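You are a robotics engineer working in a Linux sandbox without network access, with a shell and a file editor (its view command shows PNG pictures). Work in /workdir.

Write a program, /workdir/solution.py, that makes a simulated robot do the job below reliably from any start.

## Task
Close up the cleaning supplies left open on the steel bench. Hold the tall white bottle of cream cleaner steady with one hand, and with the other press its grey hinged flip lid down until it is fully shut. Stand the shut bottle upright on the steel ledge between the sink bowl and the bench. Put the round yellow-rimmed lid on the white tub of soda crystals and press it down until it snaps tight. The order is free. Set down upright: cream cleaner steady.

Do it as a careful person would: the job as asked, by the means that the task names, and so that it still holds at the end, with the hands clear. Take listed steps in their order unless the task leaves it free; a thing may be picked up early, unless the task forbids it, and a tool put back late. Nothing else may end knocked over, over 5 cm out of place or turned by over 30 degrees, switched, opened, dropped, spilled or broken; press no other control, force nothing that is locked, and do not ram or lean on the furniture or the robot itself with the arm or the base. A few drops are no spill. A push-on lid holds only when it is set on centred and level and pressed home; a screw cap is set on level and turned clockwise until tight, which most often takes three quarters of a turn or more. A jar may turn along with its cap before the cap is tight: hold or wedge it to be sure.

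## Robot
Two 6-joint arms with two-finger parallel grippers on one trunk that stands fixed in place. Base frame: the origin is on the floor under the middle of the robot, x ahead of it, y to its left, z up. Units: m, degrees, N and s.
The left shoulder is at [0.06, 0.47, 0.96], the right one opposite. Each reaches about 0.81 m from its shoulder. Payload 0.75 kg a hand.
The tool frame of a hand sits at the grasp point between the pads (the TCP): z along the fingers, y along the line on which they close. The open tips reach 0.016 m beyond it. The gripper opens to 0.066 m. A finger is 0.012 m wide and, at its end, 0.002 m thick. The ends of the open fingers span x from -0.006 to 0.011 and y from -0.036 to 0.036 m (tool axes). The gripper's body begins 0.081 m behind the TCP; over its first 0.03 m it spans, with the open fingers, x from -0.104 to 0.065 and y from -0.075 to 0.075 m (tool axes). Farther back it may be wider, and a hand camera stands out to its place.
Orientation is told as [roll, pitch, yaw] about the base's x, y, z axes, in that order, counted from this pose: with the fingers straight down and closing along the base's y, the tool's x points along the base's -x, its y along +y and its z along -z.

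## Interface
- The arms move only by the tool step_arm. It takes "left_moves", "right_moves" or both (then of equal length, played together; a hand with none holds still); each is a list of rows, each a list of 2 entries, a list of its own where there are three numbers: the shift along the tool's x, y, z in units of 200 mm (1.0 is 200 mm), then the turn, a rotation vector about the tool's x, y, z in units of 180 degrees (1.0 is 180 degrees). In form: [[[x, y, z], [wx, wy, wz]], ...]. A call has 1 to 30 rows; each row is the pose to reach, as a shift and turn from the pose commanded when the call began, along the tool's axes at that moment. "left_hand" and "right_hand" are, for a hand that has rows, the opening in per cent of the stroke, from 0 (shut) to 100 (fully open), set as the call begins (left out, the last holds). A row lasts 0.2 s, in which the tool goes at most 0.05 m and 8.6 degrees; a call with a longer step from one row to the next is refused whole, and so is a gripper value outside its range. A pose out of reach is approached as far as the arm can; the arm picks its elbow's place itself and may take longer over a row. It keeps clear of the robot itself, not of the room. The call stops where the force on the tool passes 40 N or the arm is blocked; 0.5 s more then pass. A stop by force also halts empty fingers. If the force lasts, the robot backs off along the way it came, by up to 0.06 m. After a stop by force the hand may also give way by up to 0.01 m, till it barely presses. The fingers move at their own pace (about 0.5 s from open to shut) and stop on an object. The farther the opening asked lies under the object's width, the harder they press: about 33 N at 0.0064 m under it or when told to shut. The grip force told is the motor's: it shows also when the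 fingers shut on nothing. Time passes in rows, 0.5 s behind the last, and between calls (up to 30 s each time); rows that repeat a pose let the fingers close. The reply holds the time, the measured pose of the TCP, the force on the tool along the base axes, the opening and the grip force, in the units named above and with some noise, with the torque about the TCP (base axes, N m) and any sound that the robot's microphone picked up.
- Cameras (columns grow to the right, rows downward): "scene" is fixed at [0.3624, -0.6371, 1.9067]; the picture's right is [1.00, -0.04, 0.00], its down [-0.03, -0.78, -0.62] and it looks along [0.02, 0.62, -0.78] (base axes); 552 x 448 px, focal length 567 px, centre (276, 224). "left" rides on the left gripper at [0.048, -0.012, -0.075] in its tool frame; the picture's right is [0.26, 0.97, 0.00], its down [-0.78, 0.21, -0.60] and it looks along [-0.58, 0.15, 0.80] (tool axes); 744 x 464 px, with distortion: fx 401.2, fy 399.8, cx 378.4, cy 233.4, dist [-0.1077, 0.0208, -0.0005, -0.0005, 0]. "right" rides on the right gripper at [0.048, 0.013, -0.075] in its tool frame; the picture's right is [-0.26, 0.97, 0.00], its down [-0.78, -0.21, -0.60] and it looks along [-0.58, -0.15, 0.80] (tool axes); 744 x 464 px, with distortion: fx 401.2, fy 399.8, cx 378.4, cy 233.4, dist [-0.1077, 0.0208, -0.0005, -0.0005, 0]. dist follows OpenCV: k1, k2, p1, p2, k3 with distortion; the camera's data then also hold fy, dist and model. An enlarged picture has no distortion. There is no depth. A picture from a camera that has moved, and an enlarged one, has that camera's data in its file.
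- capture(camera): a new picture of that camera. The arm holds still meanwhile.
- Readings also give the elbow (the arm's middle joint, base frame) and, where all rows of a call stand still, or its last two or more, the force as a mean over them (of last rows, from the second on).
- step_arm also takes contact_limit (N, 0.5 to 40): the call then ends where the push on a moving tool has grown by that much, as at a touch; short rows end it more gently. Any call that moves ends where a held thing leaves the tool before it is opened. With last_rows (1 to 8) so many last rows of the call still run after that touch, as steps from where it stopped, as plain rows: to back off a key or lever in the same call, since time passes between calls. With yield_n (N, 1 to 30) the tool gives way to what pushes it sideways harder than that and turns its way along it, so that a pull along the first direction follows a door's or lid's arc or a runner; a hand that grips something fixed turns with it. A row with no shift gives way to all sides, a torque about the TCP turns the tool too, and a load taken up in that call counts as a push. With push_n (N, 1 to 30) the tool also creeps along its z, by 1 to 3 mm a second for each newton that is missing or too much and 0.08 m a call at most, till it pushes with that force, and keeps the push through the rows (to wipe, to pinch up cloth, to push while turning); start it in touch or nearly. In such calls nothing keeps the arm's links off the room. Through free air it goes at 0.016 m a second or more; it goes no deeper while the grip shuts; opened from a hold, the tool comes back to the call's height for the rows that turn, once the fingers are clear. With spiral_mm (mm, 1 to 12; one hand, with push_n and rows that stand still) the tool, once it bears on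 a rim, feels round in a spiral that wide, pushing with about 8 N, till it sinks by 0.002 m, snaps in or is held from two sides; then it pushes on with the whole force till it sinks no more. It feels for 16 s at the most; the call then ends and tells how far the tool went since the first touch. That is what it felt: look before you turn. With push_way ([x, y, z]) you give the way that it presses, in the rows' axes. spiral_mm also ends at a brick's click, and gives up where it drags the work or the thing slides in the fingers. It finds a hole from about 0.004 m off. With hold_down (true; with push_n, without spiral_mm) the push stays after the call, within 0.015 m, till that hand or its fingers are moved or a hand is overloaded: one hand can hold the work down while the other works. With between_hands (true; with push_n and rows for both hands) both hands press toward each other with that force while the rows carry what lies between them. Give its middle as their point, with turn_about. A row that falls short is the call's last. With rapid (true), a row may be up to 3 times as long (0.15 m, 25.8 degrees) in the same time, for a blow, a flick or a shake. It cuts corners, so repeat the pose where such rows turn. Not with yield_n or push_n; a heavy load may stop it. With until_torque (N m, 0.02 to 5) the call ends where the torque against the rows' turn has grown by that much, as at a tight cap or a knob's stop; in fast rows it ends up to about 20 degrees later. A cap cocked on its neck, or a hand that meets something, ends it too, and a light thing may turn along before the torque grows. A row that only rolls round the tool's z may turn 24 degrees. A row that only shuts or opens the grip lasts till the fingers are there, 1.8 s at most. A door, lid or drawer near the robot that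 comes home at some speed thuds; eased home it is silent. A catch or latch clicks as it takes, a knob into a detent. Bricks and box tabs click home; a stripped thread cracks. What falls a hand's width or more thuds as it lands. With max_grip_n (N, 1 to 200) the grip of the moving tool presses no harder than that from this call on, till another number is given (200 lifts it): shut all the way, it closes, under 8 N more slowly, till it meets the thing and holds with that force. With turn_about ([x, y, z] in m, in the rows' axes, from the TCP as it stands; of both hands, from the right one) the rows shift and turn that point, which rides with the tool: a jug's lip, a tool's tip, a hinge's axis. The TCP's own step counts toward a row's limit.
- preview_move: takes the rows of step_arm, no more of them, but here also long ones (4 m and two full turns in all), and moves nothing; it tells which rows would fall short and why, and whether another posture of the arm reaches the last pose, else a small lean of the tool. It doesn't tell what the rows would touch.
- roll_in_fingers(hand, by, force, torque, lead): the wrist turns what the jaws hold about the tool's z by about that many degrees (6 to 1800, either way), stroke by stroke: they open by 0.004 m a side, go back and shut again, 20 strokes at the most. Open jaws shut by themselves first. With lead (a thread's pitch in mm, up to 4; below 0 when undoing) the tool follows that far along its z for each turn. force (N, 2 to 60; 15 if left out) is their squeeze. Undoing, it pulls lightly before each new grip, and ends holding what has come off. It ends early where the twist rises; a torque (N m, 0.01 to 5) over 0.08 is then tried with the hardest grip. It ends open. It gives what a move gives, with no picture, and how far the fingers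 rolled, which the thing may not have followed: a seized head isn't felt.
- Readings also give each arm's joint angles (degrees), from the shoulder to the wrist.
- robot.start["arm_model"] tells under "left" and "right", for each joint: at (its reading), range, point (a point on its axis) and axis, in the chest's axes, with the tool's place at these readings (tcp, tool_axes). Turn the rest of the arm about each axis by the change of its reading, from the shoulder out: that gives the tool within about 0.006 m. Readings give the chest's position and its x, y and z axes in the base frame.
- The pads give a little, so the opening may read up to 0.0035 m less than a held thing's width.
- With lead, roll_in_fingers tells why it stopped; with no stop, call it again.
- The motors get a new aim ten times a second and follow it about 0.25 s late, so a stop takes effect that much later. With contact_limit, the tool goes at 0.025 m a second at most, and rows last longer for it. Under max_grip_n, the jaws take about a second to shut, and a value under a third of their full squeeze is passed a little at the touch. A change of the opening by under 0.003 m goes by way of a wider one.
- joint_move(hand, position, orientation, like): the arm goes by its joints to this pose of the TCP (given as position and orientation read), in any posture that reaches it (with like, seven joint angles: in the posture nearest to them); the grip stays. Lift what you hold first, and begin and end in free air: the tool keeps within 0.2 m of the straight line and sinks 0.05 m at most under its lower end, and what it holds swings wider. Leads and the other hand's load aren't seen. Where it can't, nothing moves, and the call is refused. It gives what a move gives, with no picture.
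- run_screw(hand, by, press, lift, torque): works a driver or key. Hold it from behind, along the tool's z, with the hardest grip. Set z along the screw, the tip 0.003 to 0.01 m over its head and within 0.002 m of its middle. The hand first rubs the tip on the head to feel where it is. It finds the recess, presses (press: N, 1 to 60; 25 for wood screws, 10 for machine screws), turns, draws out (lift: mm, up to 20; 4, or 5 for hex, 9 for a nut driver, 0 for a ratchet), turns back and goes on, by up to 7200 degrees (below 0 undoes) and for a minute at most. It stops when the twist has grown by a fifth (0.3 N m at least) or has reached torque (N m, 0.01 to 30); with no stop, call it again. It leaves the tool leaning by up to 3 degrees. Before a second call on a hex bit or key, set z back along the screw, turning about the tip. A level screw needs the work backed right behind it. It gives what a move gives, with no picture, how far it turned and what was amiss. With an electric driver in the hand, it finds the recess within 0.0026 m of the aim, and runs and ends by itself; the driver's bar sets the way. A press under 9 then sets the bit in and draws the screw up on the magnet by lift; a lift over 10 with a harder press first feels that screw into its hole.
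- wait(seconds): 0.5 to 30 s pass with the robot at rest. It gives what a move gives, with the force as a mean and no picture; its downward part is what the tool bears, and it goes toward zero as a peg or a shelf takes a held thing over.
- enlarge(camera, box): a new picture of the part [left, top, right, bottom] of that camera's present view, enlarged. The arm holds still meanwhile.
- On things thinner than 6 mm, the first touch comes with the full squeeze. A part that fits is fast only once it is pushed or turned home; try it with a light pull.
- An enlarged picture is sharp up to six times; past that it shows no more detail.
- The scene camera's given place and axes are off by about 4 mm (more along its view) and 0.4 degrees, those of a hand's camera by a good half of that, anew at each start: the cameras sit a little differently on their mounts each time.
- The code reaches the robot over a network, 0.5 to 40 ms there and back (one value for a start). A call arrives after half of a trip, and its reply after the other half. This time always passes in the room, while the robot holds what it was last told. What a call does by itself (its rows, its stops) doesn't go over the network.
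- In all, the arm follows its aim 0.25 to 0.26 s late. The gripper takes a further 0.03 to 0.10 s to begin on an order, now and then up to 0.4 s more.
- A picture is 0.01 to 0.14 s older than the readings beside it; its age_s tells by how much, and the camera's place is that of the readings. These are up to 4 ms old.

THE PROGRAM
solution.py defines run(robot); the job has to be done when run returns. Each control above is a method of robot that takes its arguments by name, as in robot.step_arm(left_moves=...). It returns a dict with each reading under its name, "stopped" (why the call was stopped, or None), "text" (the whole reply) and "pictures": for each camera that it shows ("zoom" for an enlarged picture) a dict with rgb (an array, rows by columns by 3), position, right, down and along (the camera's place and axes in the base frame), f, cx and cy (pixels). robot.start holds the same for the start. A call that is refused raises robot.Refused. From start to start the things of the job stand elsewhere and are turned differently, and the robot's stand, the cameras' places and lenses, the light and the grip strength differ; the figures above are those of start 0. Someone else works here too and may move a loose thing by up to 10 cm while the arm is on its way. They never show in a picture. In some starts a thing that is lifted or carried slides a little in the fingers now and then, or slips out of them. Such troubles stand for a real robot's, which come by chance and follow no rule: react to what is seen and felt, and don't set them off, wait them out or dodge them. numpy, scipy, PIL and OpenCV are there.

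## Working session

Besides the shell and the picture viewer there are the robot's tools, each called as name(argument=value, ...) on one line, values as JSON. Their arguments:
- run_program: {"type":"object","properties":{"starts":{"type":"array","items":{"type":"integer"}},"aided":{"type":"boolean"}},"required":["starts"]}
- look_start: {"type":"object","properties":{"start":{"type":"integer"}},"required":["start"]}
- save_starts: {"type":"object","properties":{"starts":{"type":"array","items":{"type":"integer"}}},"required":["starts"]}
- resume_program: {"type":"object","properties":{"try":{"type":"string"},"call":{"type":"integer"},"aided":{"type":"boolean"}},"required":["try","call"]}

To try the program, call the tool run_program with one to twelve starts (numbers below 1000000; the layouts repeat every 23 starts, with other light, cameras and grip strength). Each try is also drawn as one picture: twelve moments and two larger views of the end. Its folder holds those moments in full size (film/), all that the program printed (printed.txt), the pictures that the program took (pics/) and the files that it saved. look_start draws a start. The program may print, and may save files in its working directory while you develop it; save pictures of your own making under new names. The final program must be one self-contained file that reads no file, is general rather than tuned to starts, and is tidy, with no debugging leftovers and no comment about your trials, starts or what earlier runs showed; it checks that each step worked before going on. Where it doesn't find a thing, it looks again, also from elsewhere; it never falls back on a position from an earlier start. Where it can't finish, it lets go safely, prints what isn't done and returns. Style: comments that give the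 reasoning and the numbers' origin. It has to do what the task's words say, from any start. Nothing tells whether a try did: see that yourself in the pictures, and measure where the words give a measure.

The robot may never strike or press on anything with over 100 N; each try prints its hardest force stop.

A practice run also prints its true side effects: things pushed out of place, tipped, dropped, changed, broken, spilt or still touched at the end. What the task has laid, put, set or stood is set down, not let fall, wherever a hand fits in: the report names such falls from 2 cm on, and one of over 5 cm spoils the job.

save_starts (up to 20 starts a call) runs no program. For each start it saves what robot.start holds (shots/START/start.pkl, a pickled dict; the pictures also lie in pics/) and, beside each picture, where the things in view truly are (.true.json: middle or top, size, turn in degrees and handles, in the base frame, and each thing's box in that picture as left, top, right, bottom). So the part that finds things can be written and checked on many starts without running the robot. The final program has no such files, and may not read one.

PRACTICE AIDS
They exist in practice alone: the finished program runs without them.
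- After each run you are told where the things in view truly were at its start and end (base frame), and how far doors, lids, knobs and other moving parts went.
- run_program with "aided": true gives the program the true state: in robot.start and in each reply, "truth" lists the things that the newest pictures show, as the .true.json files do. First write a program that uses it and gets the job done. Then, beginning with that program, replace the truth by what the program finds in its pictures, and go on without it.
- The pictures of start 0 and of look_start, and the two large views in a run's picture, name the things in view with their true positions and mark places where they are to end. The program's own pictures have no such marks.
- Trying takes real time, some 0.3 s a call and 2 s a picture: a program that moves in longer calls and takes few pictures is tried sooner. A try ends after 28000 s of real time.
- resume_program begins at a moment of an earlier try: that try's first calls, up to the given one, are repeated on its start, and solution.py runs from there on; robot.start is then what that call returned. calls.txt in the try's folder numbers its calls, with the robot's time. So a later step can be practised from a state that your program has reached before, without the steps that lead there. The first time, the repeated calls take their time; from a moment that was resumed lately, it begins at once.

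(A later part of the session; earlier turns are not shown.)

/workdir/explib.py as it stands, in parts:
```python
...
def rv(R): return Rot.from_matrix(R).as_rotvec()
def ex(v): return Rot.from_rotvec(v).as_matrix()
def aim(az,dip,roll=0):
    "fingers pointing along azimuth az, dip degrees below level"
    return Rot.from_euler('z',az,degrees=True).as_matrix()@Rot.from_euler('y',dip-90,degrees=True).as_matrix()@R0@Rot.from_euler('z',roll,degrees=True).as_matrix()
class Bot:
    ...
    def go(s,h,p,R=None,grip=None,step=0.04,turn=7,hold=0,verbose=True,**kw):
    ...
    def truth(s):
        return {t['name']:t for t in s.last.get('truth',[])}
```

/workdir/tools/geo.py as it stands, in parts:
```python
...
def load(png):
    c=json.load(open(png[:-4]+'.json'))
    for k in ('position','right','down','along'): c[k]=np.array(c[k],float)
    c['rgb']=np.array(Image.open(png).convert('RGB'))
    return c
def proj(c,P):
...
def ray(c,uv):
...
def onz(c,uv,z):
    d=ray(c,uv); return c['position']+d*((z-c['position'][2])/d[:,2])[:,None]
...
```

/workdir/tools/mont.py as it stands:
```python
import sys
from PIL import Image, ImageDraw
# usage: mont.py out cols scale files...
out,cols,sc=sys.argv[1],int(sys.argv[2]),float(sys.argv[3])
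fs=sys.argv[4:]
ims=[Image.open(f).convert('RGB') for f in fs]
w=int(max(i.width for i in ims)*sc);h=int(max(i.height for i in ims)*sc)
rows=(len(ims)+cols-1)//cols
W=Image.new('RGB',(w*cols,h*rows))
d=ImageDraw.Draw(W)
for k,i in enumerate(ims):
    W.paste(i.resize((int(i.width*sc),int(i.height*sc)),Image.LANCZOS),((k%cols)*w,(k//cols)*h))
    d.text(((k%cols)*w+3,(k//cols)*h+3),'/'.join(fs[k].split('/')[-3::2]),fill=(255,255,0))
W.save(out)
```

run_program(starts=[0], aided=true)

```text
start 0: the program ran to its end; ended at 22 s after 25 calls; force stops 0; side effects: none; picture: runs/004_start0/film.png
truly, at the start (base frame, m): cream cleaner bottle middle [0.472, -0.05, 1.036], turned -175.0 degrees; cream cleaner flip lid middle [0.48, -0.059, 1.193], turned to 50.0 degrees (shut 0.0, open 165.0); sink ledge top [0.69, 0.245, 0.88], turned -90.0 degrees; soda crystals tub middle [0.53, -0.15, 0.942], turned -90.0 degrees; lid middle [0.47, -0.28, 0.893], turned -90.0 degrees; teaspoon middle [0.63, -0.585, 0.895], turned -88.0 degrees
truly, at the end (base frame, m): cream cleaner bottle middle [0.472, -0.05, 1.036], turned -175.0 degrees; cream cleaner flip lid middle [0.48, -0.059, 1.193], turned to 50.0 degrees (shut 0.0, open 165.0); sink ledge top [0.69, 0.245, 0.88], turned -90.0 degrees; soda crystals tub middle [0.53, -0.15, 0.942], turned -90.0 degrees; lid middle [0.47, -0.28, 0.893], turned -90.0 degrees; teaspoon middle [0.63, -0.585, 0.895], turned -88.0 degrees; spoon middle [0.63, -0.13, 0.897], turned -86.0 degrees; ramekin middle [0.745, -0.25, 0.935], turned -90.0 degrees
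truly, parts that move: cream cleaner flip lid turns from 0 (shut) to 165 (open) degrees: 50 at the start, 50 to 50 on the way, 50 at the end; glasswasher start button slides from 0 (shut) to 2 (open) mm: -0 at the start, -0 to -0 on the way, -0 at the end; top drawer slides from 0 (shut) to 420 (open) mm: 0 at the start, 0 to 0 on the way, 0 at the end
stopped': None, 'text': 'right hand would fall short: row 1 (row 1: the arm is stretched; short by 0.391 m and 0.0 degrees; no clear posture reaches the last pose from here)', 'right hand would fall short': 'row 1 (row 1: the arm is stretched; short by 0.391 m and 0.0 degrees; no clear posture reaches the last pose from here)', 'truth': [{'name': 'cream cleaner bottle', 'centre': [0.472, -0.05, 1.036], 'size': [0.083, 0.057, 0.296], 'yaw': -175.0, 'tilt': 0, 'foot_top_z': [0.888, 1.184]}, {'name': 'cream cleaner flip lid', 'centre': [0.48, -0.059, 1.193], 'handles': [[0.475, -0.053, 1.205]], 'moves': 'turns', 'axis': [0.74, 0.68, 0.0], 'pivot': [0.482, -0.061, 1.175], 'now': 50.0, 'shut_open': [0.0, 165.0]}, {'name': 'sink ledge', 'top': [0.69, 0.245, 0.88], 'size': [0.14, 0.54], 'yaw': -90.0}, {'name': 'soda crystals tub', 'centre': [0.53, -0.15, 0.942], 'size': [0.11, 0.11, 0.107], 'yaw': -90.0, 'tilt': 0, 'foot_top_z': [0.888, 0.995]}, {'name': 'lid', 'centre': [0.47, -0.28, 0.893], 'size': [0.118, 0.118, 0.01], 'yaw': -90.0, 'tilt': 0, 'foot_top_z': [0.888, 0.897]}, {'name': 'dish brush', 'centre': [0.678, -0.48, 0.908], 'size': [0.25, 0.05, 0.039], 'yaw': 86.0, 'tilt': 0, 'foot_top_z': [0.888, 0.927], 'handles': [[0.674, -0.545, 0.901]]}, {'name': 'glasswasher start button', 'centre': [0.372, -0.35, 0.641], 'handles': [[0.37, -0.35, 0.641]], 'moves': 'slides', 'axis': [1.0, 0.0, 0.0], 'now': -0.0, 'shut_open': [0.0,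 0.002]}, {'name': 'teaspoon', 'centre': [0.63, -0.585, 0.895], 'size': [0.14, 0.029, 0.014], 'yaw': -88.0, 'tilt': 0, 'foot_top_z': [0.888, 0.902], 'handles': [[0.629, -0.566, 0.895]]}, {'name': 'spoon', 'centre': [0.63, -0.13, 0.897], 'size': [0.189, 0.039, 0.018], 'yaw': -86.0, 'tilt': 0, 'foot_top_z': [0.888, 0.906], 'handles': [[0.628, -0.104, 0.896]]}, {'name': 'ramekin', 'centre': [0.745, -0.25, 0.935], 'size': [0.09, 0.088, 0.046], 'yaw': -90.0, 'tilt': 0, 'foot_top_z': [0.912, 0.958]}, {'name': 'top drawer', 'centre': [0.504, -0.692, 0.732], 'handles': [[0.319, -0.694, 0.778], [0.319, -0.694, 0.778]], 'moves': 'slides', 'axis': [-1.0, 0.0, 0.0], 'now': 0.0, 'shut_open': [0.0, 0.42]}, {'name': 'sponge', 'centre': [0.84, -0.4, 0.904], 'corners': [[0.889, -0.378, 0.891], [0.801, -0.363, 0.891], [0.791, -0.422, 0.905], [0.879, -0.437, 0.917]], 'top_z': 0.92}, {'name': 'cereal bowl', 'centre': [0.685, -0.73, 0.922], 'size': [0.15, 0.148, 0.068], 'yaw': -90.0, 'tilt': 0, 'foot_top_z': [0.888, 0.956]}], 'pictures': {}}
13.862470626831055
```

```bash
cd /workdir; cut -c1-420 runs/004_start0/printed.txt | grep -v '^left_' | head -120; ls runs/004_start0/pics | head -30
```

```text
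right t 1.7 pos [ 0.4174 -0.3324  1.1001] err mm [-2.6 -2.4  0.1] rot [-0.2  0.3 -0.6] F [-12.0, -4.9, -6.8] w 0.0661 0.0 J [21.1, 5.5, 0.0, 75.5, 0.0, 99.4, 1.6] stop None
0.9799795150756836 ['stopped', 'text', 't', 'left_position', 'left_orientation', 'left_contact_force', 'left_wrist_torque', 'left_grip_width', 'left_grip_force', 'left_joint angles', 'left_elbow', 'right_position', 'right_orientation', 'right_contact_force', 'right_wrist_torque', 'right_grip_width', 'right_grip_force', 'right_joint angles', 'right_elbow', "right joints allow a turn about the tool's z of", 'chest posi
t: 1.7
right_position: [0.4174, -0.3324, 1.1001]
right_orientation: [-0.1, 0.4, 19.4]
right_contact_force: [-12.0, -4.9, -6.8]
right_wrist_torque: [-0.03, 0.4, 0.01]
right_grip_width: 0.0661
right_grip_force: 0.0
right_joint angles: [21.1, 5.5, 0.0, 75.5, 0.0, 99.4, 1.6]
right_elbow: [0.1423, -0.4361, 1.2542]
right joints allow a turn about the tool's z of: [170.0, -170.0]
chest position: [0.0001, 0.0, 0.9601]
chest axes: [[1.0, 0.0, 0.0], [0.0, 1.0, 0.0], [0.0, 0.0, 1.0]]
right t 2.6 pos [ 0.4214 -0.3298  1.0505] err mm [1.4 0.2 0.5] rot [-0.2  0.3 -0.4] F [5.3, 2.4, 5.3] w 0.0661 0.1 J [21.3, 5.7, 0.0, 84.7, -0.1, 90.0, 1.6] stop None
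right t 3.6 pos [ 0.4209 -0.3296  1.0046] err mm [0.9 0.4 4.6] rot [ 0.  -0.3 -0.3] F [0.2, 0.0, 6.6] w 0.0661 0.1 J [21.3, 6.0, 0.0, 93.2, -0.1, 80.6, 1.6] stop None
right t 4.3 pos [ 0.4215 -0.3302  1.0017] err mm [-0.5 -0.2  1.7] rot [-0.1 -0.  -0.3] F [-5.5, -1.3, 2.3] w 0.0661 0.1 J [21.2, 6.2, 0.0, 93.4, -0.1, 80.4, 1.5] stop None
right t 5.0 pos [ 0.422  -0.3303  1.0001] err mm [-2.  -0.3  0.1] rot [-0.2  0.2 -0.3] F [-12.2, -3.9, -2.5] w 0.0661 0.0 J [21.2, 6.5, 0.0, 93.3, -0.1, 80.4, 1.4] stop None
right t 5.8 pos [ 0.4246 -0.3304  0.9999] err mm [-1.4 -0.4 -0.1] rot [-0.1  0.1 -0.3] F [-13.9, -4.1, -4.5] w 0.0661 0.0 J [21.0, 6.9, 0.0, 92.9, -0.1, 80.4, 1.3] stop None
right t 6.5 pos [ 0.4261 -0.3304  0.9994] err mm [-1.9 -0.4 -0.6] rot [-0.1  0.1 -0.3] F [-12.9, -3.4, -4.4] w 0.0661 0.2 J [20.9, 7.2, 0.0, 92.5, -0.1, 80.4, 1.2] stop None
right t 7.3 pos [ 0.4278 -0.33    0.9996] err mm [-0.2 -2.  -0.4] rot [-0.1  0.1 -0.3] F [-13.9, -6.3, -5.1] w 0.0661 0.1 J [20.9, 7.5, 0.0, 92.2, -0.1, 80.4, 1.2] stop None
right t 8.0 pos [ 0.4282 -0.3274  1.0003] err mm [ 0.2 -1.4  0.3] rot [-0.1 -0.  -0.2] F [-13.9, -6.0, -5.2] w 0.0661 0.0 J [21.2, 7.7, 0.0, 91.8, -0.1, 80.6, 1.4] stop None
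right t 8.7 pos [ 0.4281 -0.326   0.9999] err mm [ 0.1 -2.  -0.1] rot [-0.1  0.1 -0.1] F [-12.9, -6.2, -3.9] w 0.0661 0.0 J [21.4, 7.8, 0.0, 91.7, -0.1, 80.6, 1.6] stop None
right t 9.5 pos [ 0.4277 -0.3235  1.0001] err mm [-0.3 -1.5  0.1] rot [-0.1  0.1 -0.1] F [-13.6, -6.1, -4.6] w 0.0661 0.0 J [21.8, 7.9, 0.0, 91.5, -0.1, 80.7, 1.9] stop None
right t 10.2 pos [ 0.4278 -0.3236  1.0009] err mm [-0.2 -1.6 -1.1] rot [-0.2  0.2 -0.1] F [-12.1, -4.7, -5.0] w 0.0661 0.1 J [21.8, 7.9, 0.0, 91.3, -0.1, 80.9, 1.9] stop None
right t 10.9 pos [ 0.4277 -0.3235  1.0018] err mm [-0.3 -1.5 -2.2] rot [-0.2  0.2 -0.1] F [-11.5, -4.6, -5.6] w 0.0661 0.0 J [21.8, 7.9, 0.0, 91.1, -0.1, 81.2, 1.9] stop None
right t 11.7 pos [ 0.4276 -0.3236  1.0034] err mm [-0.4 -1.6 -2.6] rot [-0.3  0.2 -0.1] F [-10.2, -4.0, -5.3] w 0.0661 0.1 J [21.8, 8.0, 0.0, 90.8, -0.1, 81.6, 1.9] stop None
right t 12.4 pos [ 0.4278 -0.3235  1.0051] err mm [-0.2 -1.5 -2.9] rot [-0.3  0.3 -0.1] F [-10.9, -5.3, -4.7] w 0.0661 0.1 J [21.8, 8.0, 0.0, 90.5, -0.1, 82.0, 1.9] stop None
right t 13.2 pos [ 0.4277 -0.3232  1.0052] err mm [ 1.7 -1.2 -2.8] rot [-0.3  0.3 -0.1] F [1.3, -1.5, 0.1] w 0.0661 0.0 J [21.9, 8.0, 0.0, 90.4, -0.1, 82.0, 1.9] stop None
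right t 13.9 pos [ 0.4269 -0.3223  1.0051] err mm [ 2.9 -0.3 -2.9] rot [-0.3  0.3 -0.1] F [7.8, 2.2, 3.4] w 0.0661 0.1 J [22.0, 8.0, 0.0, 90.5, -0.1, 82.1, 2.1] stop None
right t 14.6 pos [ 0.4245 -0.3226  1.0023] err mm [ 2.5 -0.6 -5.7] rot [-0.5  0.9 -0.1] F [11.0, 2.8, 4.3] w 0.0661 0.1 J [22.1, 7.9, 0.0, 91.1, -0.1, 82.0, 2.2] stop None
right t 15.4 pos [ 0.423  -0.3228  1.0006] err mm [ 3.  -0.8 -7.4] rot [-0.6  1.2 -0.1] F [13.1, 4.4, 3.5] w 0.0661 0.1 J [22.2, 7.9, 0.0, 91.4, -0.1, 82.0, 2.2] stop None
t: 16.9
right_position: [0.4228, -0.3228, 1.0005]
right_orientation: [-0.2, 1.3, 19.9]
right_contact_force: [11.8, 4.7, 3.0]
right_mean force: [12.66, 4.38, 3.45]
right_wrist_torque: [-0.03, 0.36, 0.03]
right_grip_width: 0.0661
right_grip_force: 0.1
right_joint angles: [22.2, 7.9, 0.0, 91.5, -0.2, 82.0, 2.2]
right_elbow: [0.1532, -0.4339, 1.2492]
chest position: [0.0001, 0.0, 0.9601]
chest axes: [[1.0, 0.0, 0.0], [0.0, 1.0, 0.0], [0.0, 0.0, 1.0]]
right t 18.0 pos [ 0.4211 -0.3979  0.9281] err mm [ 1.1  2.1 -1.9] rot [-0.4  0.8  0. ] F [9.9, 2.1, 2.2] w 0.0 23.2 J [11.4, 7.4, 0.0, 106.7, -0.2, 66.9, -8.6] stop None
right t 19.8 pos [ 0.4199 -0.4006  0.9182] err mm [-0.1 -0.6 28.2] rot [-0.3  0.1  0. ] F [-9.5, -1.7, -4.0] w 0.0 23.2 J [11.0, 7.4, 0.0, 108.7, -0.2, 64.2, -9.0] stop stopped in row 6 (right hand): the force on the tool changed by as much as was asked; the commanded pose now lies on the row's line, as far along as the tool got
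t: 19.8
right_position: [0.4199, -0.4006, 0.9182]
right_orientation: [-0.2, 0.2, 20.0]
right_contact_force: [-9.5, -1.7, -4.0]
right_wrist_torque: [0.15, -0.38, -0.01]
right_grip_width: 0.0
right_grip_force: 23.2
right_joint angles: [11.0, 7.4, 0.0, 108.7, -0.2, 64.2, -9.0]
right_elbow: [0.1559, -0.4521, 1.2496]
right joints allow a turn about the tool's z of: [180.0, -160.0]
chest position: [0.0001, 0.0, 0.9601]
chest axes: [[1.0, 0.0, 0.0], [0.0, 1.0, 0.0], [0.0, 0.0, 1.0]]
stopped in row 6 (right hand): the force on the tool changed by as much as was asked; the commanded pose now lies on the row's line, as far along as the tool got
t: 20.9
right_position: [0.42, -0.4006, 0.9183]
right_orientation: [-0.2, 0.2, 20.0]
right_contact_force: [-3.1, -0.5, -1.5]
right_mean force: [-5.01, -0.81, -2.33]
right_wrist_torque: [0.14, -0.29, -0.06]
right_grip_width: 0.0
right_grip_force: 24.1
right_joint angles: [11.0, 7.4, 0.0, 108.6, -0.2, 64.2, -9.0]
right_elbow: [0.1559, -0.4521, 1.2496]
right joints allow a turn about the tool's z of: [180.0, -160.0]
chest position: [0.0001, 0.0, 0.9601]
chest axes: [[1.0, 0.0, 0.0], [0.0, 1.0, 0.0], [0.0, 0.0, 1.0]]
t: 22.1
right_position: [0.4184, -0.4013, 0.9288]
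right_orientation: [0.1, 1.7, 20.0]
right_contact_force: [1.5, 0.2, -8.6]
right_mean force: [1.2, 0.6, -8.92]
right_wrist_torque: [0.13, -0.38, -0.04]
right_grip_width: 0.0
right_grip_force: 23.2
right_joint angles: [11.0, 7.2, 0.0, 106.7, -0.2, 67.8, -9.0]
right_elbow: [0.1548, -0.4513, 1.2506]
right joints allow a turn about the tool's z of: [180.0, -160.0]
chest position: [0.0001, 0.0, 0.9601]
chest axes: [[1.0, 0.0, 0.0], [0.0, 1.0, 0.0], [0.0, 0.0, 1.0]]
{'stopped': None, 'text': 'right hand would fall short: row 1 (row 1: the arm is stretched; short by 0.391 m and 0.0 degrees; no clear posture reaches the last pose from here)', 'right hand would fall short': 'row 1 (row 1: the arm is stretched; short by 0.391 m and 0.0 degrees; no clear posture reaches the last pose from here)', 'truth': [{'name': 'cream cleaner bottle', 'centre': [0.472, -0.05, 1.036], 'size': [0.0
13.862470626831055
000_left.json
000_left.png
000_right.json
000_right.png
000_scene.json
000_scene.png
```

```bash
cd /workdir; cat > /tmp/body.py <<'E'
def run(robot):
    b=Bot(robot); T=b.truth(); L=np.array(T['lid']['centre']); B=np.array(T['cream cleaner bottle']['centre'])
    log=[]
    def cap(h):
        r=robot.capture(camera=h); log.append({k:v for k,v in r.items() if k!='pictures'}|{k:v for k,v in b.last.items() if k.startswith(h)}); return r
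    cap('right')
    b.go('right',[0.3,-0.47,1.1],grip=0); cap('right')
    b.go('right',[0.3,-0.47,1.1],grip=30); cap('right')
    az=np.degrees(np.arctan2(L[1]+0.47,L[0]-0.06))
    u=np.array([np.cos(np.radians(az)),np.sin(np.radians(az)),0])
    b.go('right',L-0.1*u+[0,0,0.12],aim(az,90),grip=100); cap('right')
    b.go('right',L-0.06*u+[0,0,0.08],aim(az,100)); cap('right')
    b.go('right',L-0.04*u+[0,0,0.05],aim(az,90)); cap('right')
    b.go('right',L-0.06*u+[0,0,0.04],aim(az,70)); cap('right')
    b.go('right',L-0.08*u+[0,0,0.035],aim(az,50)); cap('right')
    robot.enlarge(camera='right',box=[250,60,500,220])
    robot.enlarge(camera='scene',box=[200,250,450,448])
    b.go('right',L-0.1*u+[0,0,0.12],aim(az,90),grip=100); cap('right')
    C=np.array([B[0],B[1],1.16])
    az=np.degrees(np.arctan2(B[1]-0.47,B[0]-0.06))
    u=np.array([np.cos(np.radians(az)),np.sin(np.radians(az)),0])
    b.go('left',[0.3,0.3,1.2],aim(az,60))
    b.go('left',C-0.15*u+[0,0,0.03],aim(az,35)); cap('left')
    b.go('left',C-0.10*u+[0,0,0.02],aim(az,30)); cap('left')
    b.go('left',C-0.06*u+[0,0,0.02],aim(az,25)); cap('left')
    robot.capture(camera='scene')
    pickle.dump(log,open('log.pkl','wb'))
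E
cat explib.py /tmp/body.py > solution.py
```

```text
(no output)
```

run_program(starts=[0], aided=true)

```text
start 0: the program ran to its end; ended at 17 s after 27 calls; force stops 0; side effects: none; picture: runs/005_start0/film.png
truly, at the start (base frame, m): cream cleaner bottle middle [0.472, -0.05, 1.036], turned -175.0 degrees; cream cleaner flip lid middle [0.48, -0.059, 1.193], turned to 50.0 degrees (shut 0.0, open 165.0); sink ledge top [0.69, 0.245, 0.88], turned -90.0 degrees; soda crystals tub middle [0.53, -0.15, 0.942], turned -90.0 degrees; lid middle [0.47, -0.28, 0.893], turned -90.0 degrees; teaspoon middle [0.63, -0.585, 0.895], turned -88.0 degrees
truly, at the end (base frame, m): cream cleaner bottle middle [0.472, -0.05, 1.036], turned -175.0 degrees; cream cleaner flip lid middle [0.48, -0.059, 1.193], turned to 50.0 degrees (shut 0.0, open 165.0); sink ledge top [0.69, 0.245, 0.88], turned -90.0 degrees; soda crystals tub middle [0.53, -0.15, 0.942], turned -90.0 degrees; lid middle [0.47, -0.28, 0.893], turned -90.0 degrees; spoon middle [0.63, -0.13, 0.897], turned -86.0 degrees; dish brush middle [0.678, -0.48, 0.908], turned 86.0 degrees; mug middle [0.745, 0.01, 0.959], turned 60.0 degrees; ramekin middle [0.745, -0.25, 0.935], turned -90.0 degrees; teaspoon middle [0.63, -0.585, 0.895], turned -88.0 degrees
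truly, parts that move: cream cleaner flip lid turns from 0 (shut) to 165 (open) degrees: 50 at the start, 50 to 50 on the way, 50 at the end; glasswasher start button slides from 0 (shut) to 2 (open) mm: -0 at the start, -0 to -0 on the way, -0 at the end
right t 1.3 pos [ 0.3033 -0.4695  1.0985] err mm [ 3.3  0.5 -1.5] rot [ 0.   1.  -0.1] F [12.1, 1.2, 6.7] w 0.0 23.5 J [0.0, -20.7, 0.0, 103.7, 0.2, 98.2, 0.1] stop None
right t 2.2 pos [ 0.3031 -0.4698  1.0976] err mm [ 3.1  0.2 -2.4] rot [-0.1  1.  -0.1] F [11.0, 2.1, 8.3] w 0.02 0.0 J [0.0, -20.8, 0.0, 104.0, 0.2, 98.0, 0.1] stop None
right t 3.8 pos [ 0.3758 -0.3251  1.0138] err mm [-3.5 -3.1  0.8] rot [-0.5  0.3 -0.7] F [-9.9, -4.7, -3.8] w 0.0658 0.0 J [24.8, -1.2, 0.0, 100.4, -0.3, 81.4, 0.6] stop None
right t 4.8 pos [ 0.4137 -0.3061  0.9732] err mm [-1.9 -0.9  0.2] rot [-0.2 -0.2 -0.1] F [-13.2, -5.3, -3.1] w 0.0658 0.1 J [25.0, 14.2, 0.0, 88.5, -0.3, 87.2, 0.3] stop None
right t 5.8 pos [ 0.4337 -0.2968  0.9382] err mm [-0.   0.  -4.8] rot [-0.8  1.1 -0.1] F [8.4, 4.9, 2.4] w 0.0658 0.1 J [25.0, 14.5, 0.0, 94.5, -0.3, 72.3, 0.2] stop None
right t 7.0 pos [ 0.4162 -0.3061  0.924 ] err mm [ 0.6 -0.9 -9. ] rot [-1.   1.7  0.2] F [13.7, 4.9, -2.4] w 0.0658 0.0 J [24.8, 1.6, 0.0, 117.2, -0.2, 43.3, -0.2] stop None
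right t 8.2 pos [ 0.3985 -0.3145  0.9209] err mm [ 1.1 -0.9 -7.1] rot [-0.9  1.4  0. ] F [12.7, 4.5, -3.8] w 0.0658 0.1 J [24.7, -8.5, 0.0, 137.2, -0.4, 13.0, 0.0] stop None
right t 10.0 pos [ 0.3789 -0.324   1.0121] err mm [-0.4 -2.  -0.9] rot [-0.2 -0.5 -0.1] F [-11.3, -4.0, -4.4] w 0.0658 0.1 J [24.9, -1.2, 0.0, 100.6, -0.4, 80.2, 0.1] stop None
left t 12.5 pos [0.3026 0.3    1.1962] err mm [ 2.6  0.  -3.8] rot [0.8 0.6 0.6] F [8.5, -2.4, 7.9] w 0.0657 0.0 J [27.6, -25.0, 0.0, 92.7, 11.1, 85.4, -21.7] stop None
left t 14.5 pos [0.3773 0.0694 1.1868] err mm [-1.5  1.8 -3.2] rot [1.1 0.2 0.1] F [-5.9, 7.3, -3.6] w 0.0657 0.0 J [51.9, -1.4, 0.0, 83.2, -1.0, 44.2, 0.4] stop None
left t 15.5 pos [0.4079 0.0298 1.175 ] err mm [-2.   1.4 -5. ] rot [1.2 0.2 0.1] F [-8.9, 11.3, -5.3] w 0.0657 0.1 J [51.9, 6.1, 0.0, 78.9, -1.0, 36.1, 0.4] stop None
left t 16.5 pos [ 0.4324 -0.0018  1.1748] err mm [-2.3  1.2 -5.2] rot [1.3 0.3 0.1] F [-9.5, 13.1, -5.0] w 0.0657 0.0 J [51.9, 12.4, 0.0, 73.2, -1.1, 30.7, 0.5] stop None
```

```bash
cd /workdir; ls runs/005_start0 runs/005_start0/pics/*.png; python tools/mont.py view/a.png 3 0.85 $(ls runs/005_start0/pics/*.png | tail -n +4)
```

```text
runs/005_start0/pics/000_left.png
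runs/005_start0/pics/000_right.png
runs/005_start0/pics/000_scene.png
runs/005_start0/pics/001_right.png
runs/005_start0/pics/003_right.png
runs/005_start0/pics/005_right.png
runs/005_start0/pics/007_right.png
runs/005_start0/pics/009_right.png
runs/005_start0/pics/012_right.png
runs/005_start0/pics/014_right.png
runs/005_start0/pics/016_right.png
runs/005_start0/pics/017_zoom.png
runs/005_start0/pics/018_zoom.png
runs/005_start0/pics/020_right.png
runs/005_start0/pics/024_left.png
runs/005_start0/pics/026_left.png
runs/005_start0/pics/028_left.png
runs/005_start0/pics/029_scene.png

runs/005_start0:
calls.txt
film
film.png
log.pkl
pics
printed.txt
solution.py
```

View /workdir/view/a.png

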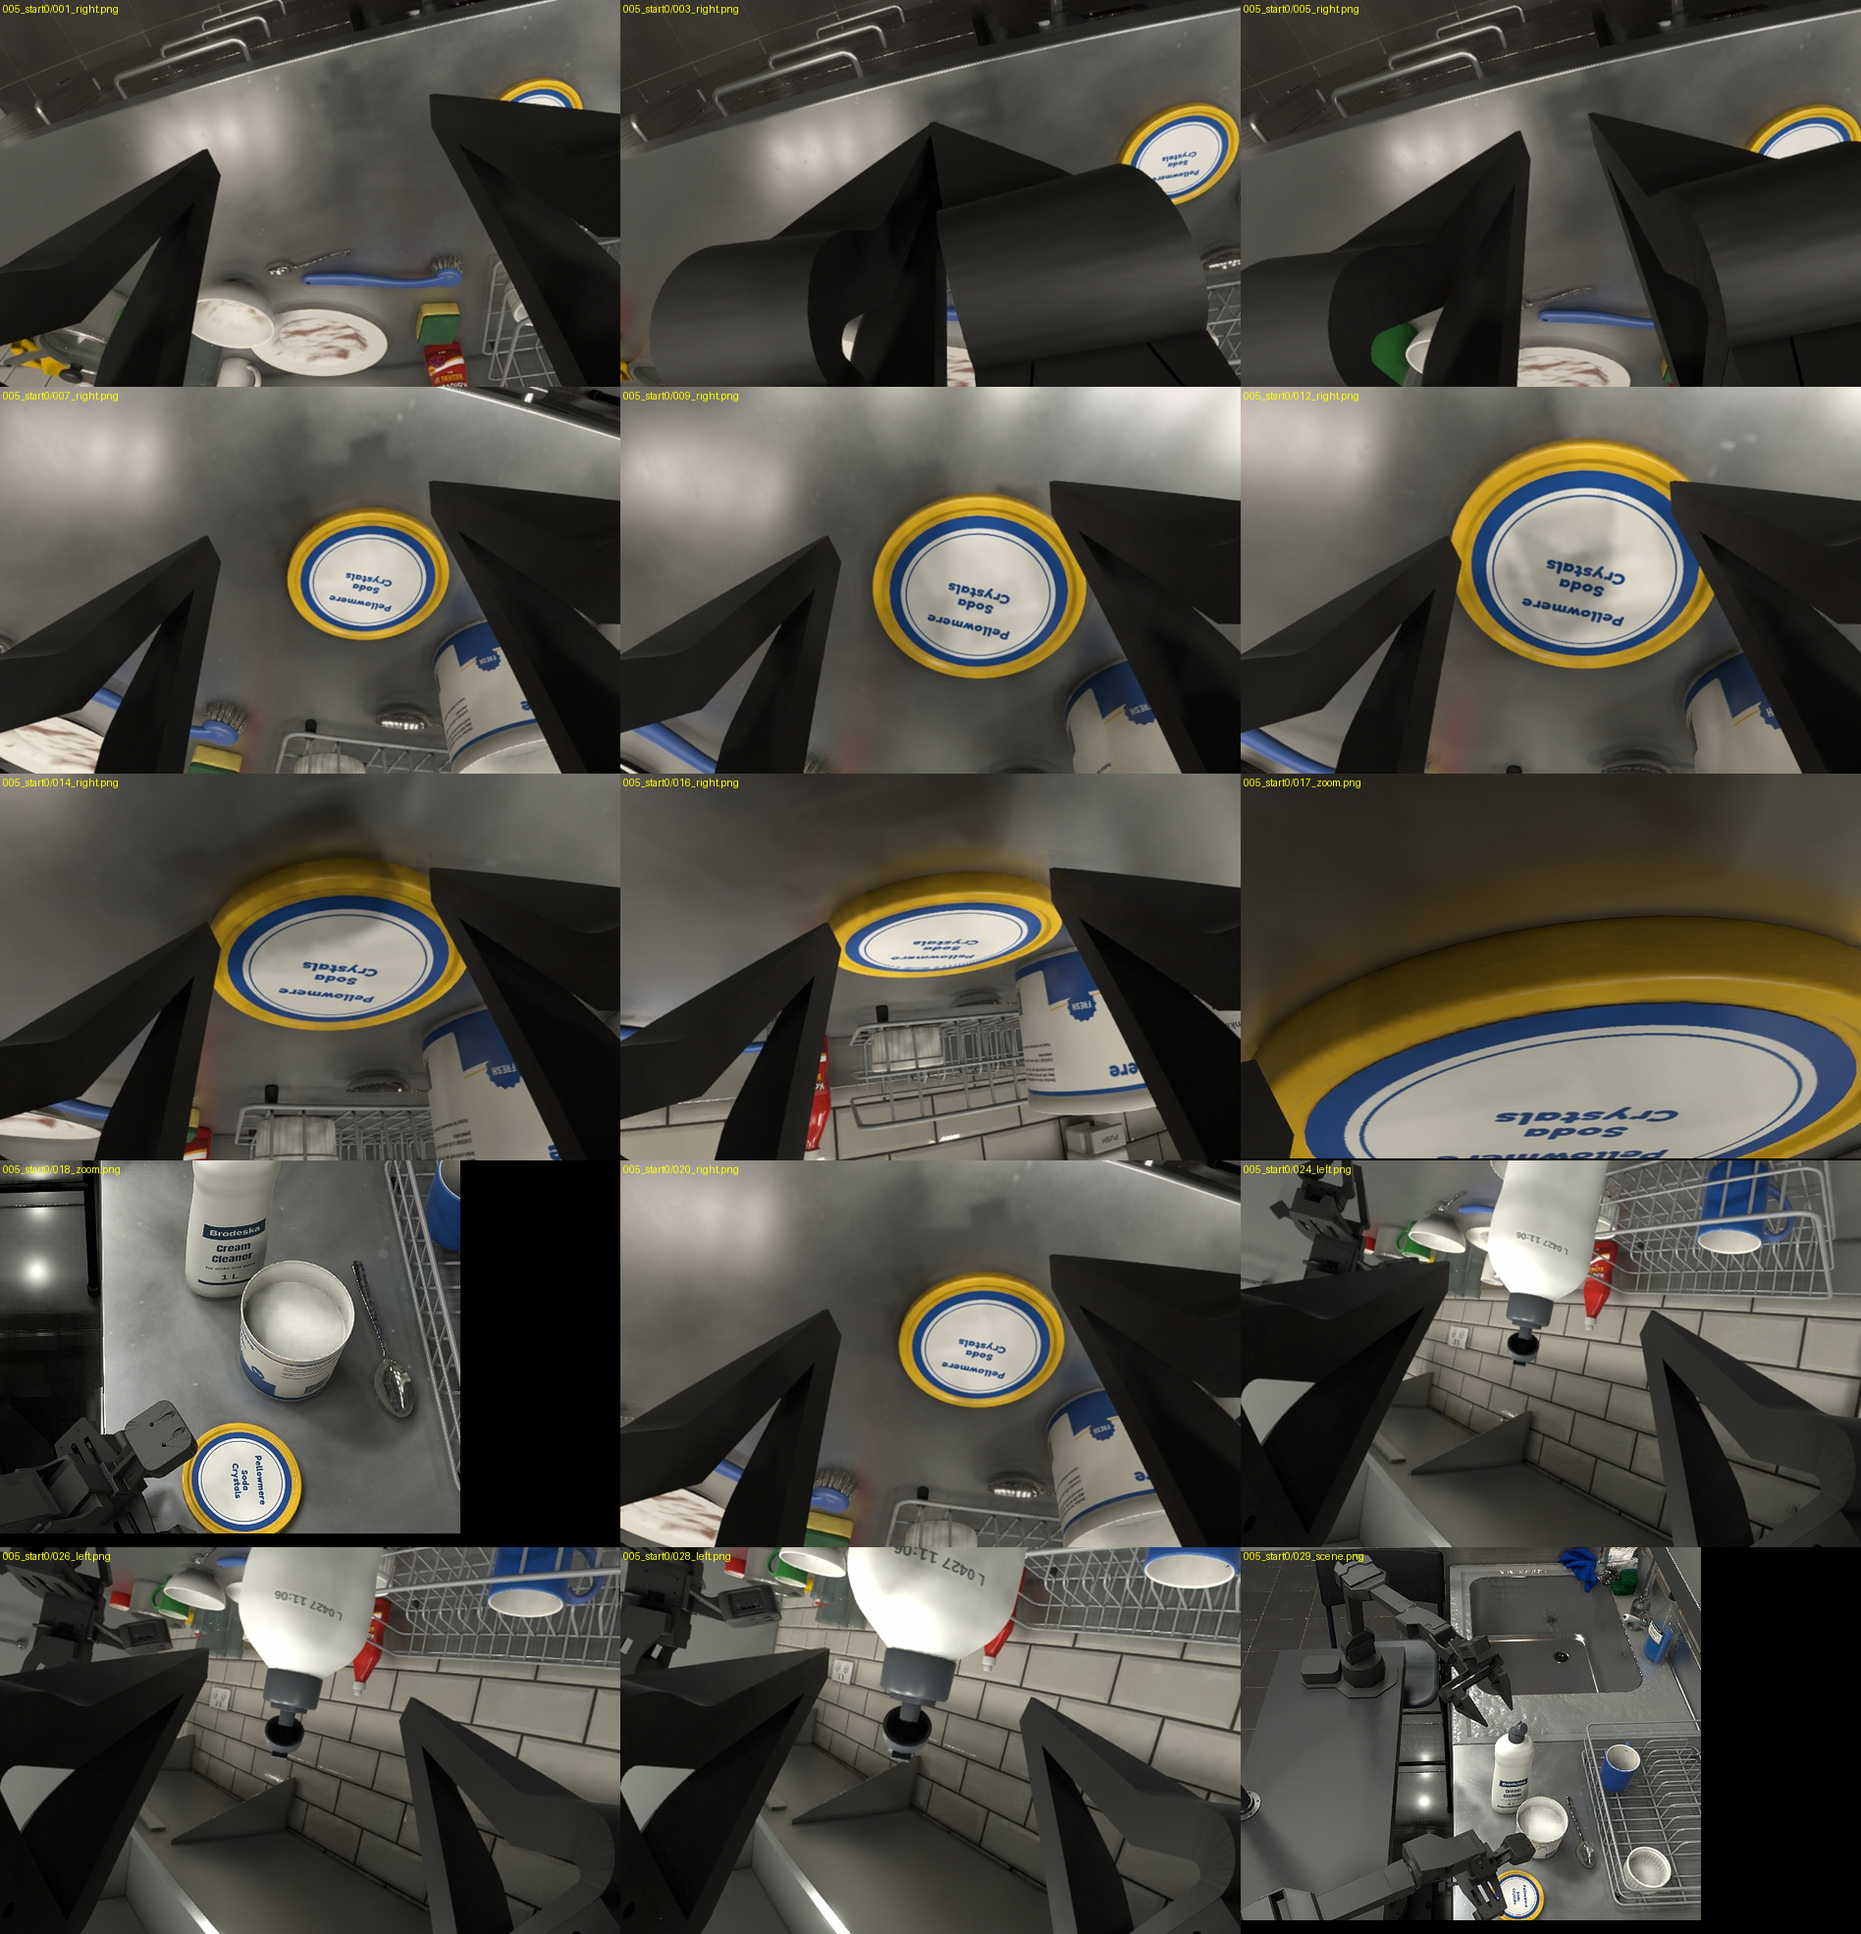

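```bash
cd /workdir; cat > /tmp/a.py <<'E'
import sys; sys.path.insert(0,'/workdir/tools'); sys.path.insert(0,'/workdir')
from geo import *
from explib import *
from scipy.optimize import least_squares
from scipy import ndimage as ndi
def edges(c):
    im=c['rgb'].astype(float); R,G,B=im[...,0],im[...,1],im[...,2]
    blue=(B>1.5*R+10)&(B>1.2*G); yel=(R>2*B+20)&(G>1.5*B+10); wh=(im.min(2)>90)&(im.max(2)<1.3*im.min(2))
    lab,n=ndi.label(yel); k=np.argmax(np.bincount(lab.ravel())[1:])+1; yel=lab==k
    hull=np.zeros(yel.shape,np.uint8); cv2.fillConvexPoly(hull,cv2.convexHull(np.argwhere(yel)[:,::-1]),1)
    blue&=hull>0
    lab,n=ndi.label(blue); k=np.argmax(np.bincount(lab.ravel())[1:])+1; blue=lab==k
    return blue,yel,wh
def fit(c,r1=0.048):
    blue,yel,wh=edges(c)
    pts=np.argwhere(blue&ndi.binary_dilation(yel,iterations=3)&~ndi.binary_erosion(blue))[:,::-1]+0.0
    p0=onz(c,pts,0.895).mean(0)
    def frame(x):
        Q=ex([x[3],x[4],0]); return x[:3],Q
    def rad(x,uv):
        p,Q=frame(x); d=ray(c,uv); n=Q[:,2]
        P=c['position']+d*(((p-c['position'])@n)/(d@n))[:,None]
        return np.linalg.norm(P-p,axis=1)
    x=least_squares(lambda x:np.r_[(rad(x,pts)-r1)*1000,x[3:]*1],np.r_[p0,0,0],loss='soft_l1',f_scale=.3).x
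    im=c['rgb'].astype(np.float32)
    def prof(x,rs,n=120):
        p,Q=frame(x); a=np.linspace(0,2*np.pi,n,endpoint=False)
        P=p+(rs[None,:,None]*(np.cos(a)[:,None,None]*Q[:,0]+np.sin(a)[:,None,None]*Q[:,1]))
        uv=proj(c,P.reshape(-1,3)).astype(np.float32).reshape(n,-1,2)
        return cv2.remap(im,uv[...,0],uv[...,1],cv2.INTER_LINEAR),uv
    for it in range(3):
        E=[]
        for r,sg in ((r1,1),(r1*0.875,-1)):
            rs=np.linspace(r-0.002,r+0.002,41); v,uv=prof(x,rs); g=v[...,0]*sg
            pp=[]
            for gi,ui,vi in zip(g,uv,v):
                lo,hi=gi[:6].mean(),gi[-6:].mean()
                if hi-lo<50 or vi.max(1).min()<50: continue
                t=np.sum((hi-np.clip(gi,lo,hi))/(hi-lo))-0.5
                pp.append([np.interp(t,np.arange(41),ui[:,0]),np.interp(t,np.arange(41),ui[:,1])])
            E.append(np.array(pp))
        s=least_squares(lambda y:np.r_[(rad(y,E[0])-r1)*1000,(rad(y,E[1])-y[5])*1000],np.r_[x[:5],r1*.875],loss='soft_l1',f_scale=.1); x=s.x
    return x,np.median(np.abs(s.fun)),len(E[0]),prof(x,np.linspace(0.03,0.07,200),360)[0]
if __name__=='__main__':
  ps=[]
  for n in ('003','007','009','012','014','016','020'):
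    c=load(f'/workdir/runs/005_start0/pics/{n}_right.png')
    x,res,k,p=fit(c); ps.append(p.transpose(1,0,2))
    Q=ex([x[3],x[4],0])
    # true camera pose, given yaw unknown
    print(n,x[:3],np.degrees(x[3:5]),x[5]/0.048,res,k,'cam rel lid',Q.T@(c['position']-x[:3])+[.47,-.28,.895]-c['position'])
  Image.fromarray(np.hstack(ps[1:4]).astype(np.uint8)).resize((1620,600)).save('/workdir/view/a.png')
E
cp /tmp/a.py tools/lid0.py; python /tmp/a.py
```

```text
003 [ 0.4647 -0.2691  0.9035] [2.9506 1.3237] 0.8753935837251406 0.052242367452076666 88 cam rel lid [-0.001   0.0032 -0.004 ]
007 [ 0.4639 -0.2747  0.8973] [2.5033 2.1008] 0.8717203368901857 0.03354072336164346 120 cam rel lid [-0.0009  0.0031 -0.005 ]
009 [ 0.4653 -0.2789  0.8985] [2.2926 2.6019] 0.8694650721450293 0.026857970933557435 120 cam rel lid [-0.0024  0.0051 -0.0066]
012 [ 0.4663 -0.2806  0.8985] [2.433  1.9564] 0.8687732642602973 0.039152411767044704 105 cam rel lid [-0.0002  0.0055 -0.0053]
014 [ 0.4658 -0.2854  0.8973] [2.3008 1.8273] 0.8698339096736893 0.05715630779111469 106 cam rel lid [ 0.0015  0.0087 -0.0046]
016 [ 0.4675 -0.2911  0.8953] [1.9018 1.7602] 0.8712853410996375 0.10146802250758993 120 cam rel lid [ 0.0009  0.0129 -0.0034]
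020 [ 0.4615 -0.279   0.8988] [2.1955 2.6856] 0.8713984043695138 0.04104157405403208 120 cam rel lid [-0.0003  0.0062 -0.0082]
```

View /workdir/view/a.png

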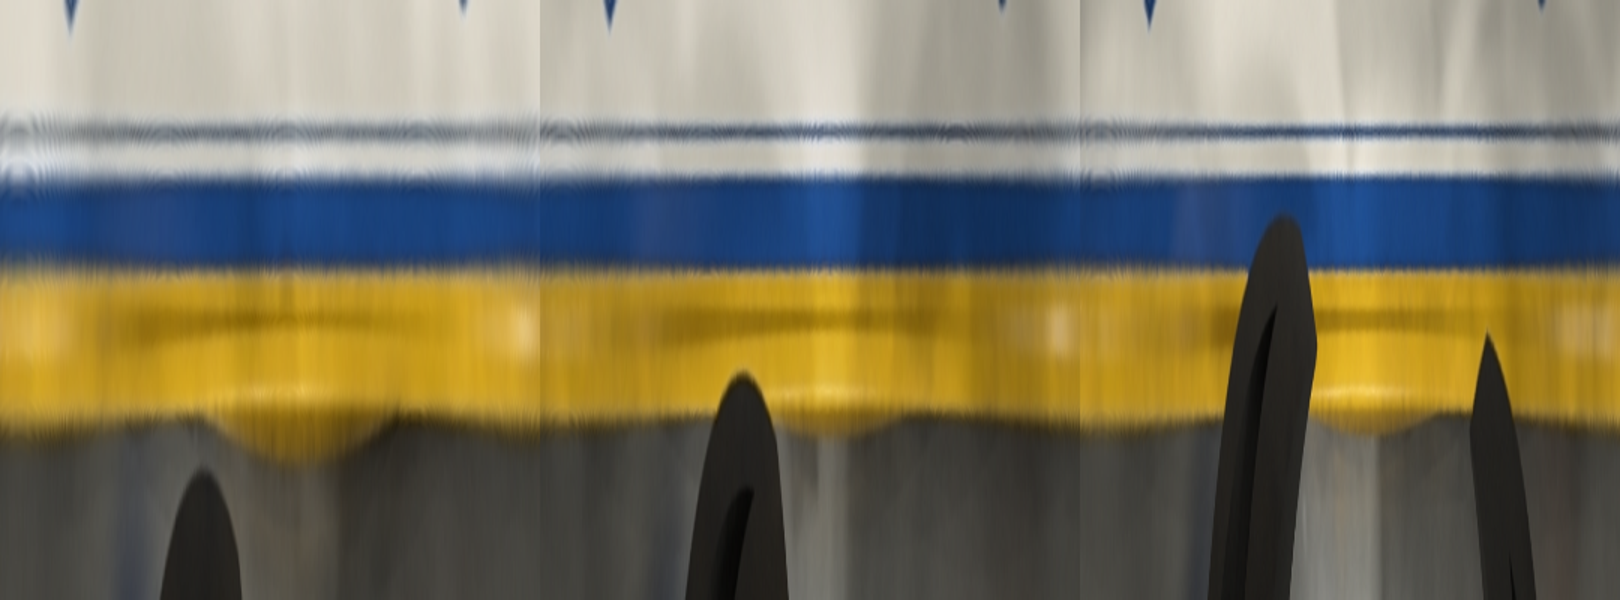

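```bash
cd /workdir; cat >> explib.py <<'E'
SH={'left':np.array([.06,.47,.96]),'right':np.array([.06,-.47,.96])}
UP=np.array([.06,0,.3]); FORE=0.3; HAND=0.1997
def rx(a): return ex([a,0,0])
def ry(a): return ex([0,a,0])
def rz(a): return ex([0,0,a])
TOOL=np.array([[0,0,1.],[0,1,0],[-1,0,0]])
def fk(h,q):
    A=rz(q[0])@ry(q[1]); B=A@ry(q[2]-np.pi/2); C=B@rx(q[3])@ry(q[4])@rx(q[5])
    return SH[h]+A@UP+B[:,0]*FORE+C[:,0]*HAND, C@TOOL
def ik(h,p,R,like=None):
    C=R@TOOL.T; w=p-C[:,0]*HAND-SH[h]
    q0=np.arctan2(w[1],w[0]); r=np.hypot(w[0],w[1]); d=np.hypot(r,w[2]); L=np.linalg.norm(UP)
    if d>L+FORE: return None
    el=np.arctan2(w[2],r); a=np.arccos((L*L+d*d-FORE**2)/(2*L*d)); b=np.arccos((FORE**2+d*d-L*L)/(2*FORE*d))
    q1=np.arctan2(UP[2],UP[0])-(el+a); q2=-(el-b)-q1+np.pi/2
    M=(rz(q0)@ry(q1+q2-np.pi/2)).T@C
    q4=np.arccos(np.clip(M[0,0],-1,1)); q3=np.arctan2(M[1,0],-M[2,0]); q5=np.arctan2(M[0,1],M[0,2])
    A=np.array([q0,q1,q2,q3,q4,q5]); B=np.array([q0,q1,q2,q3-np.pi*np.sign(q3),-q4,q5-np.pi*np.sign(q5)])
    like=np.zeros(6) if like is None else like
    return A if np.abs(A-like)[3:].sum()<=np.abs(B-like)[3:].sum() else B
def joints(L,h):
    q=np.radians(np.delete(L[h+'_joint angles'],2))
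    return q*([-1,1,1,-1,1,-1] if h=='left' else 1)
def jac(h,q):
    p,R=fk(h,q); J=np.zeros((6,6))
    for i in range(6):
        d=np.zeros(6); d[i]=1e-6; p1,R1=fk(h,q+d); J[:3,i]=(p1-p)/1e-6; J[3:,i]=rv(R1@R.T)/1e-6
    return J
E
cat > /tmp/body.py <<'E'
def run(robot):
    b=Bot(robot); rng=np.random.default_rng(0); log=[]
    for h,p0,Q in (('right',[0.38,-0.36,1.03],aim(20,90)),('left',[0.48,0.2,1.16],aim(-35,30))):
        b.go(h,p0,Q,verbose=False)
        for k in range(30):
            s=(0.02,0.005,0.002)[k%3]
            q0=joints(b.last,h)
            b.go(h,p0+rng.normal(size=3)*s if k%3==0 else b.cmd[h][0]+rng.normal(size=3)*s,ex(rng.normal(size=3)*s*2)@(Q if k%3==0 else b.cmd[h][1]),verbose=False,hold=(k//3)%2*3)
            log.append((h,q0,b.cmd[h],{k:v for k,v in b.last.items() if k.startswith(h)}))
    pickle.dump(log,open('log.pkl','wb'))
E
cat explib.py /tmp/body.py > solution.py
```

```text
(no output)
```

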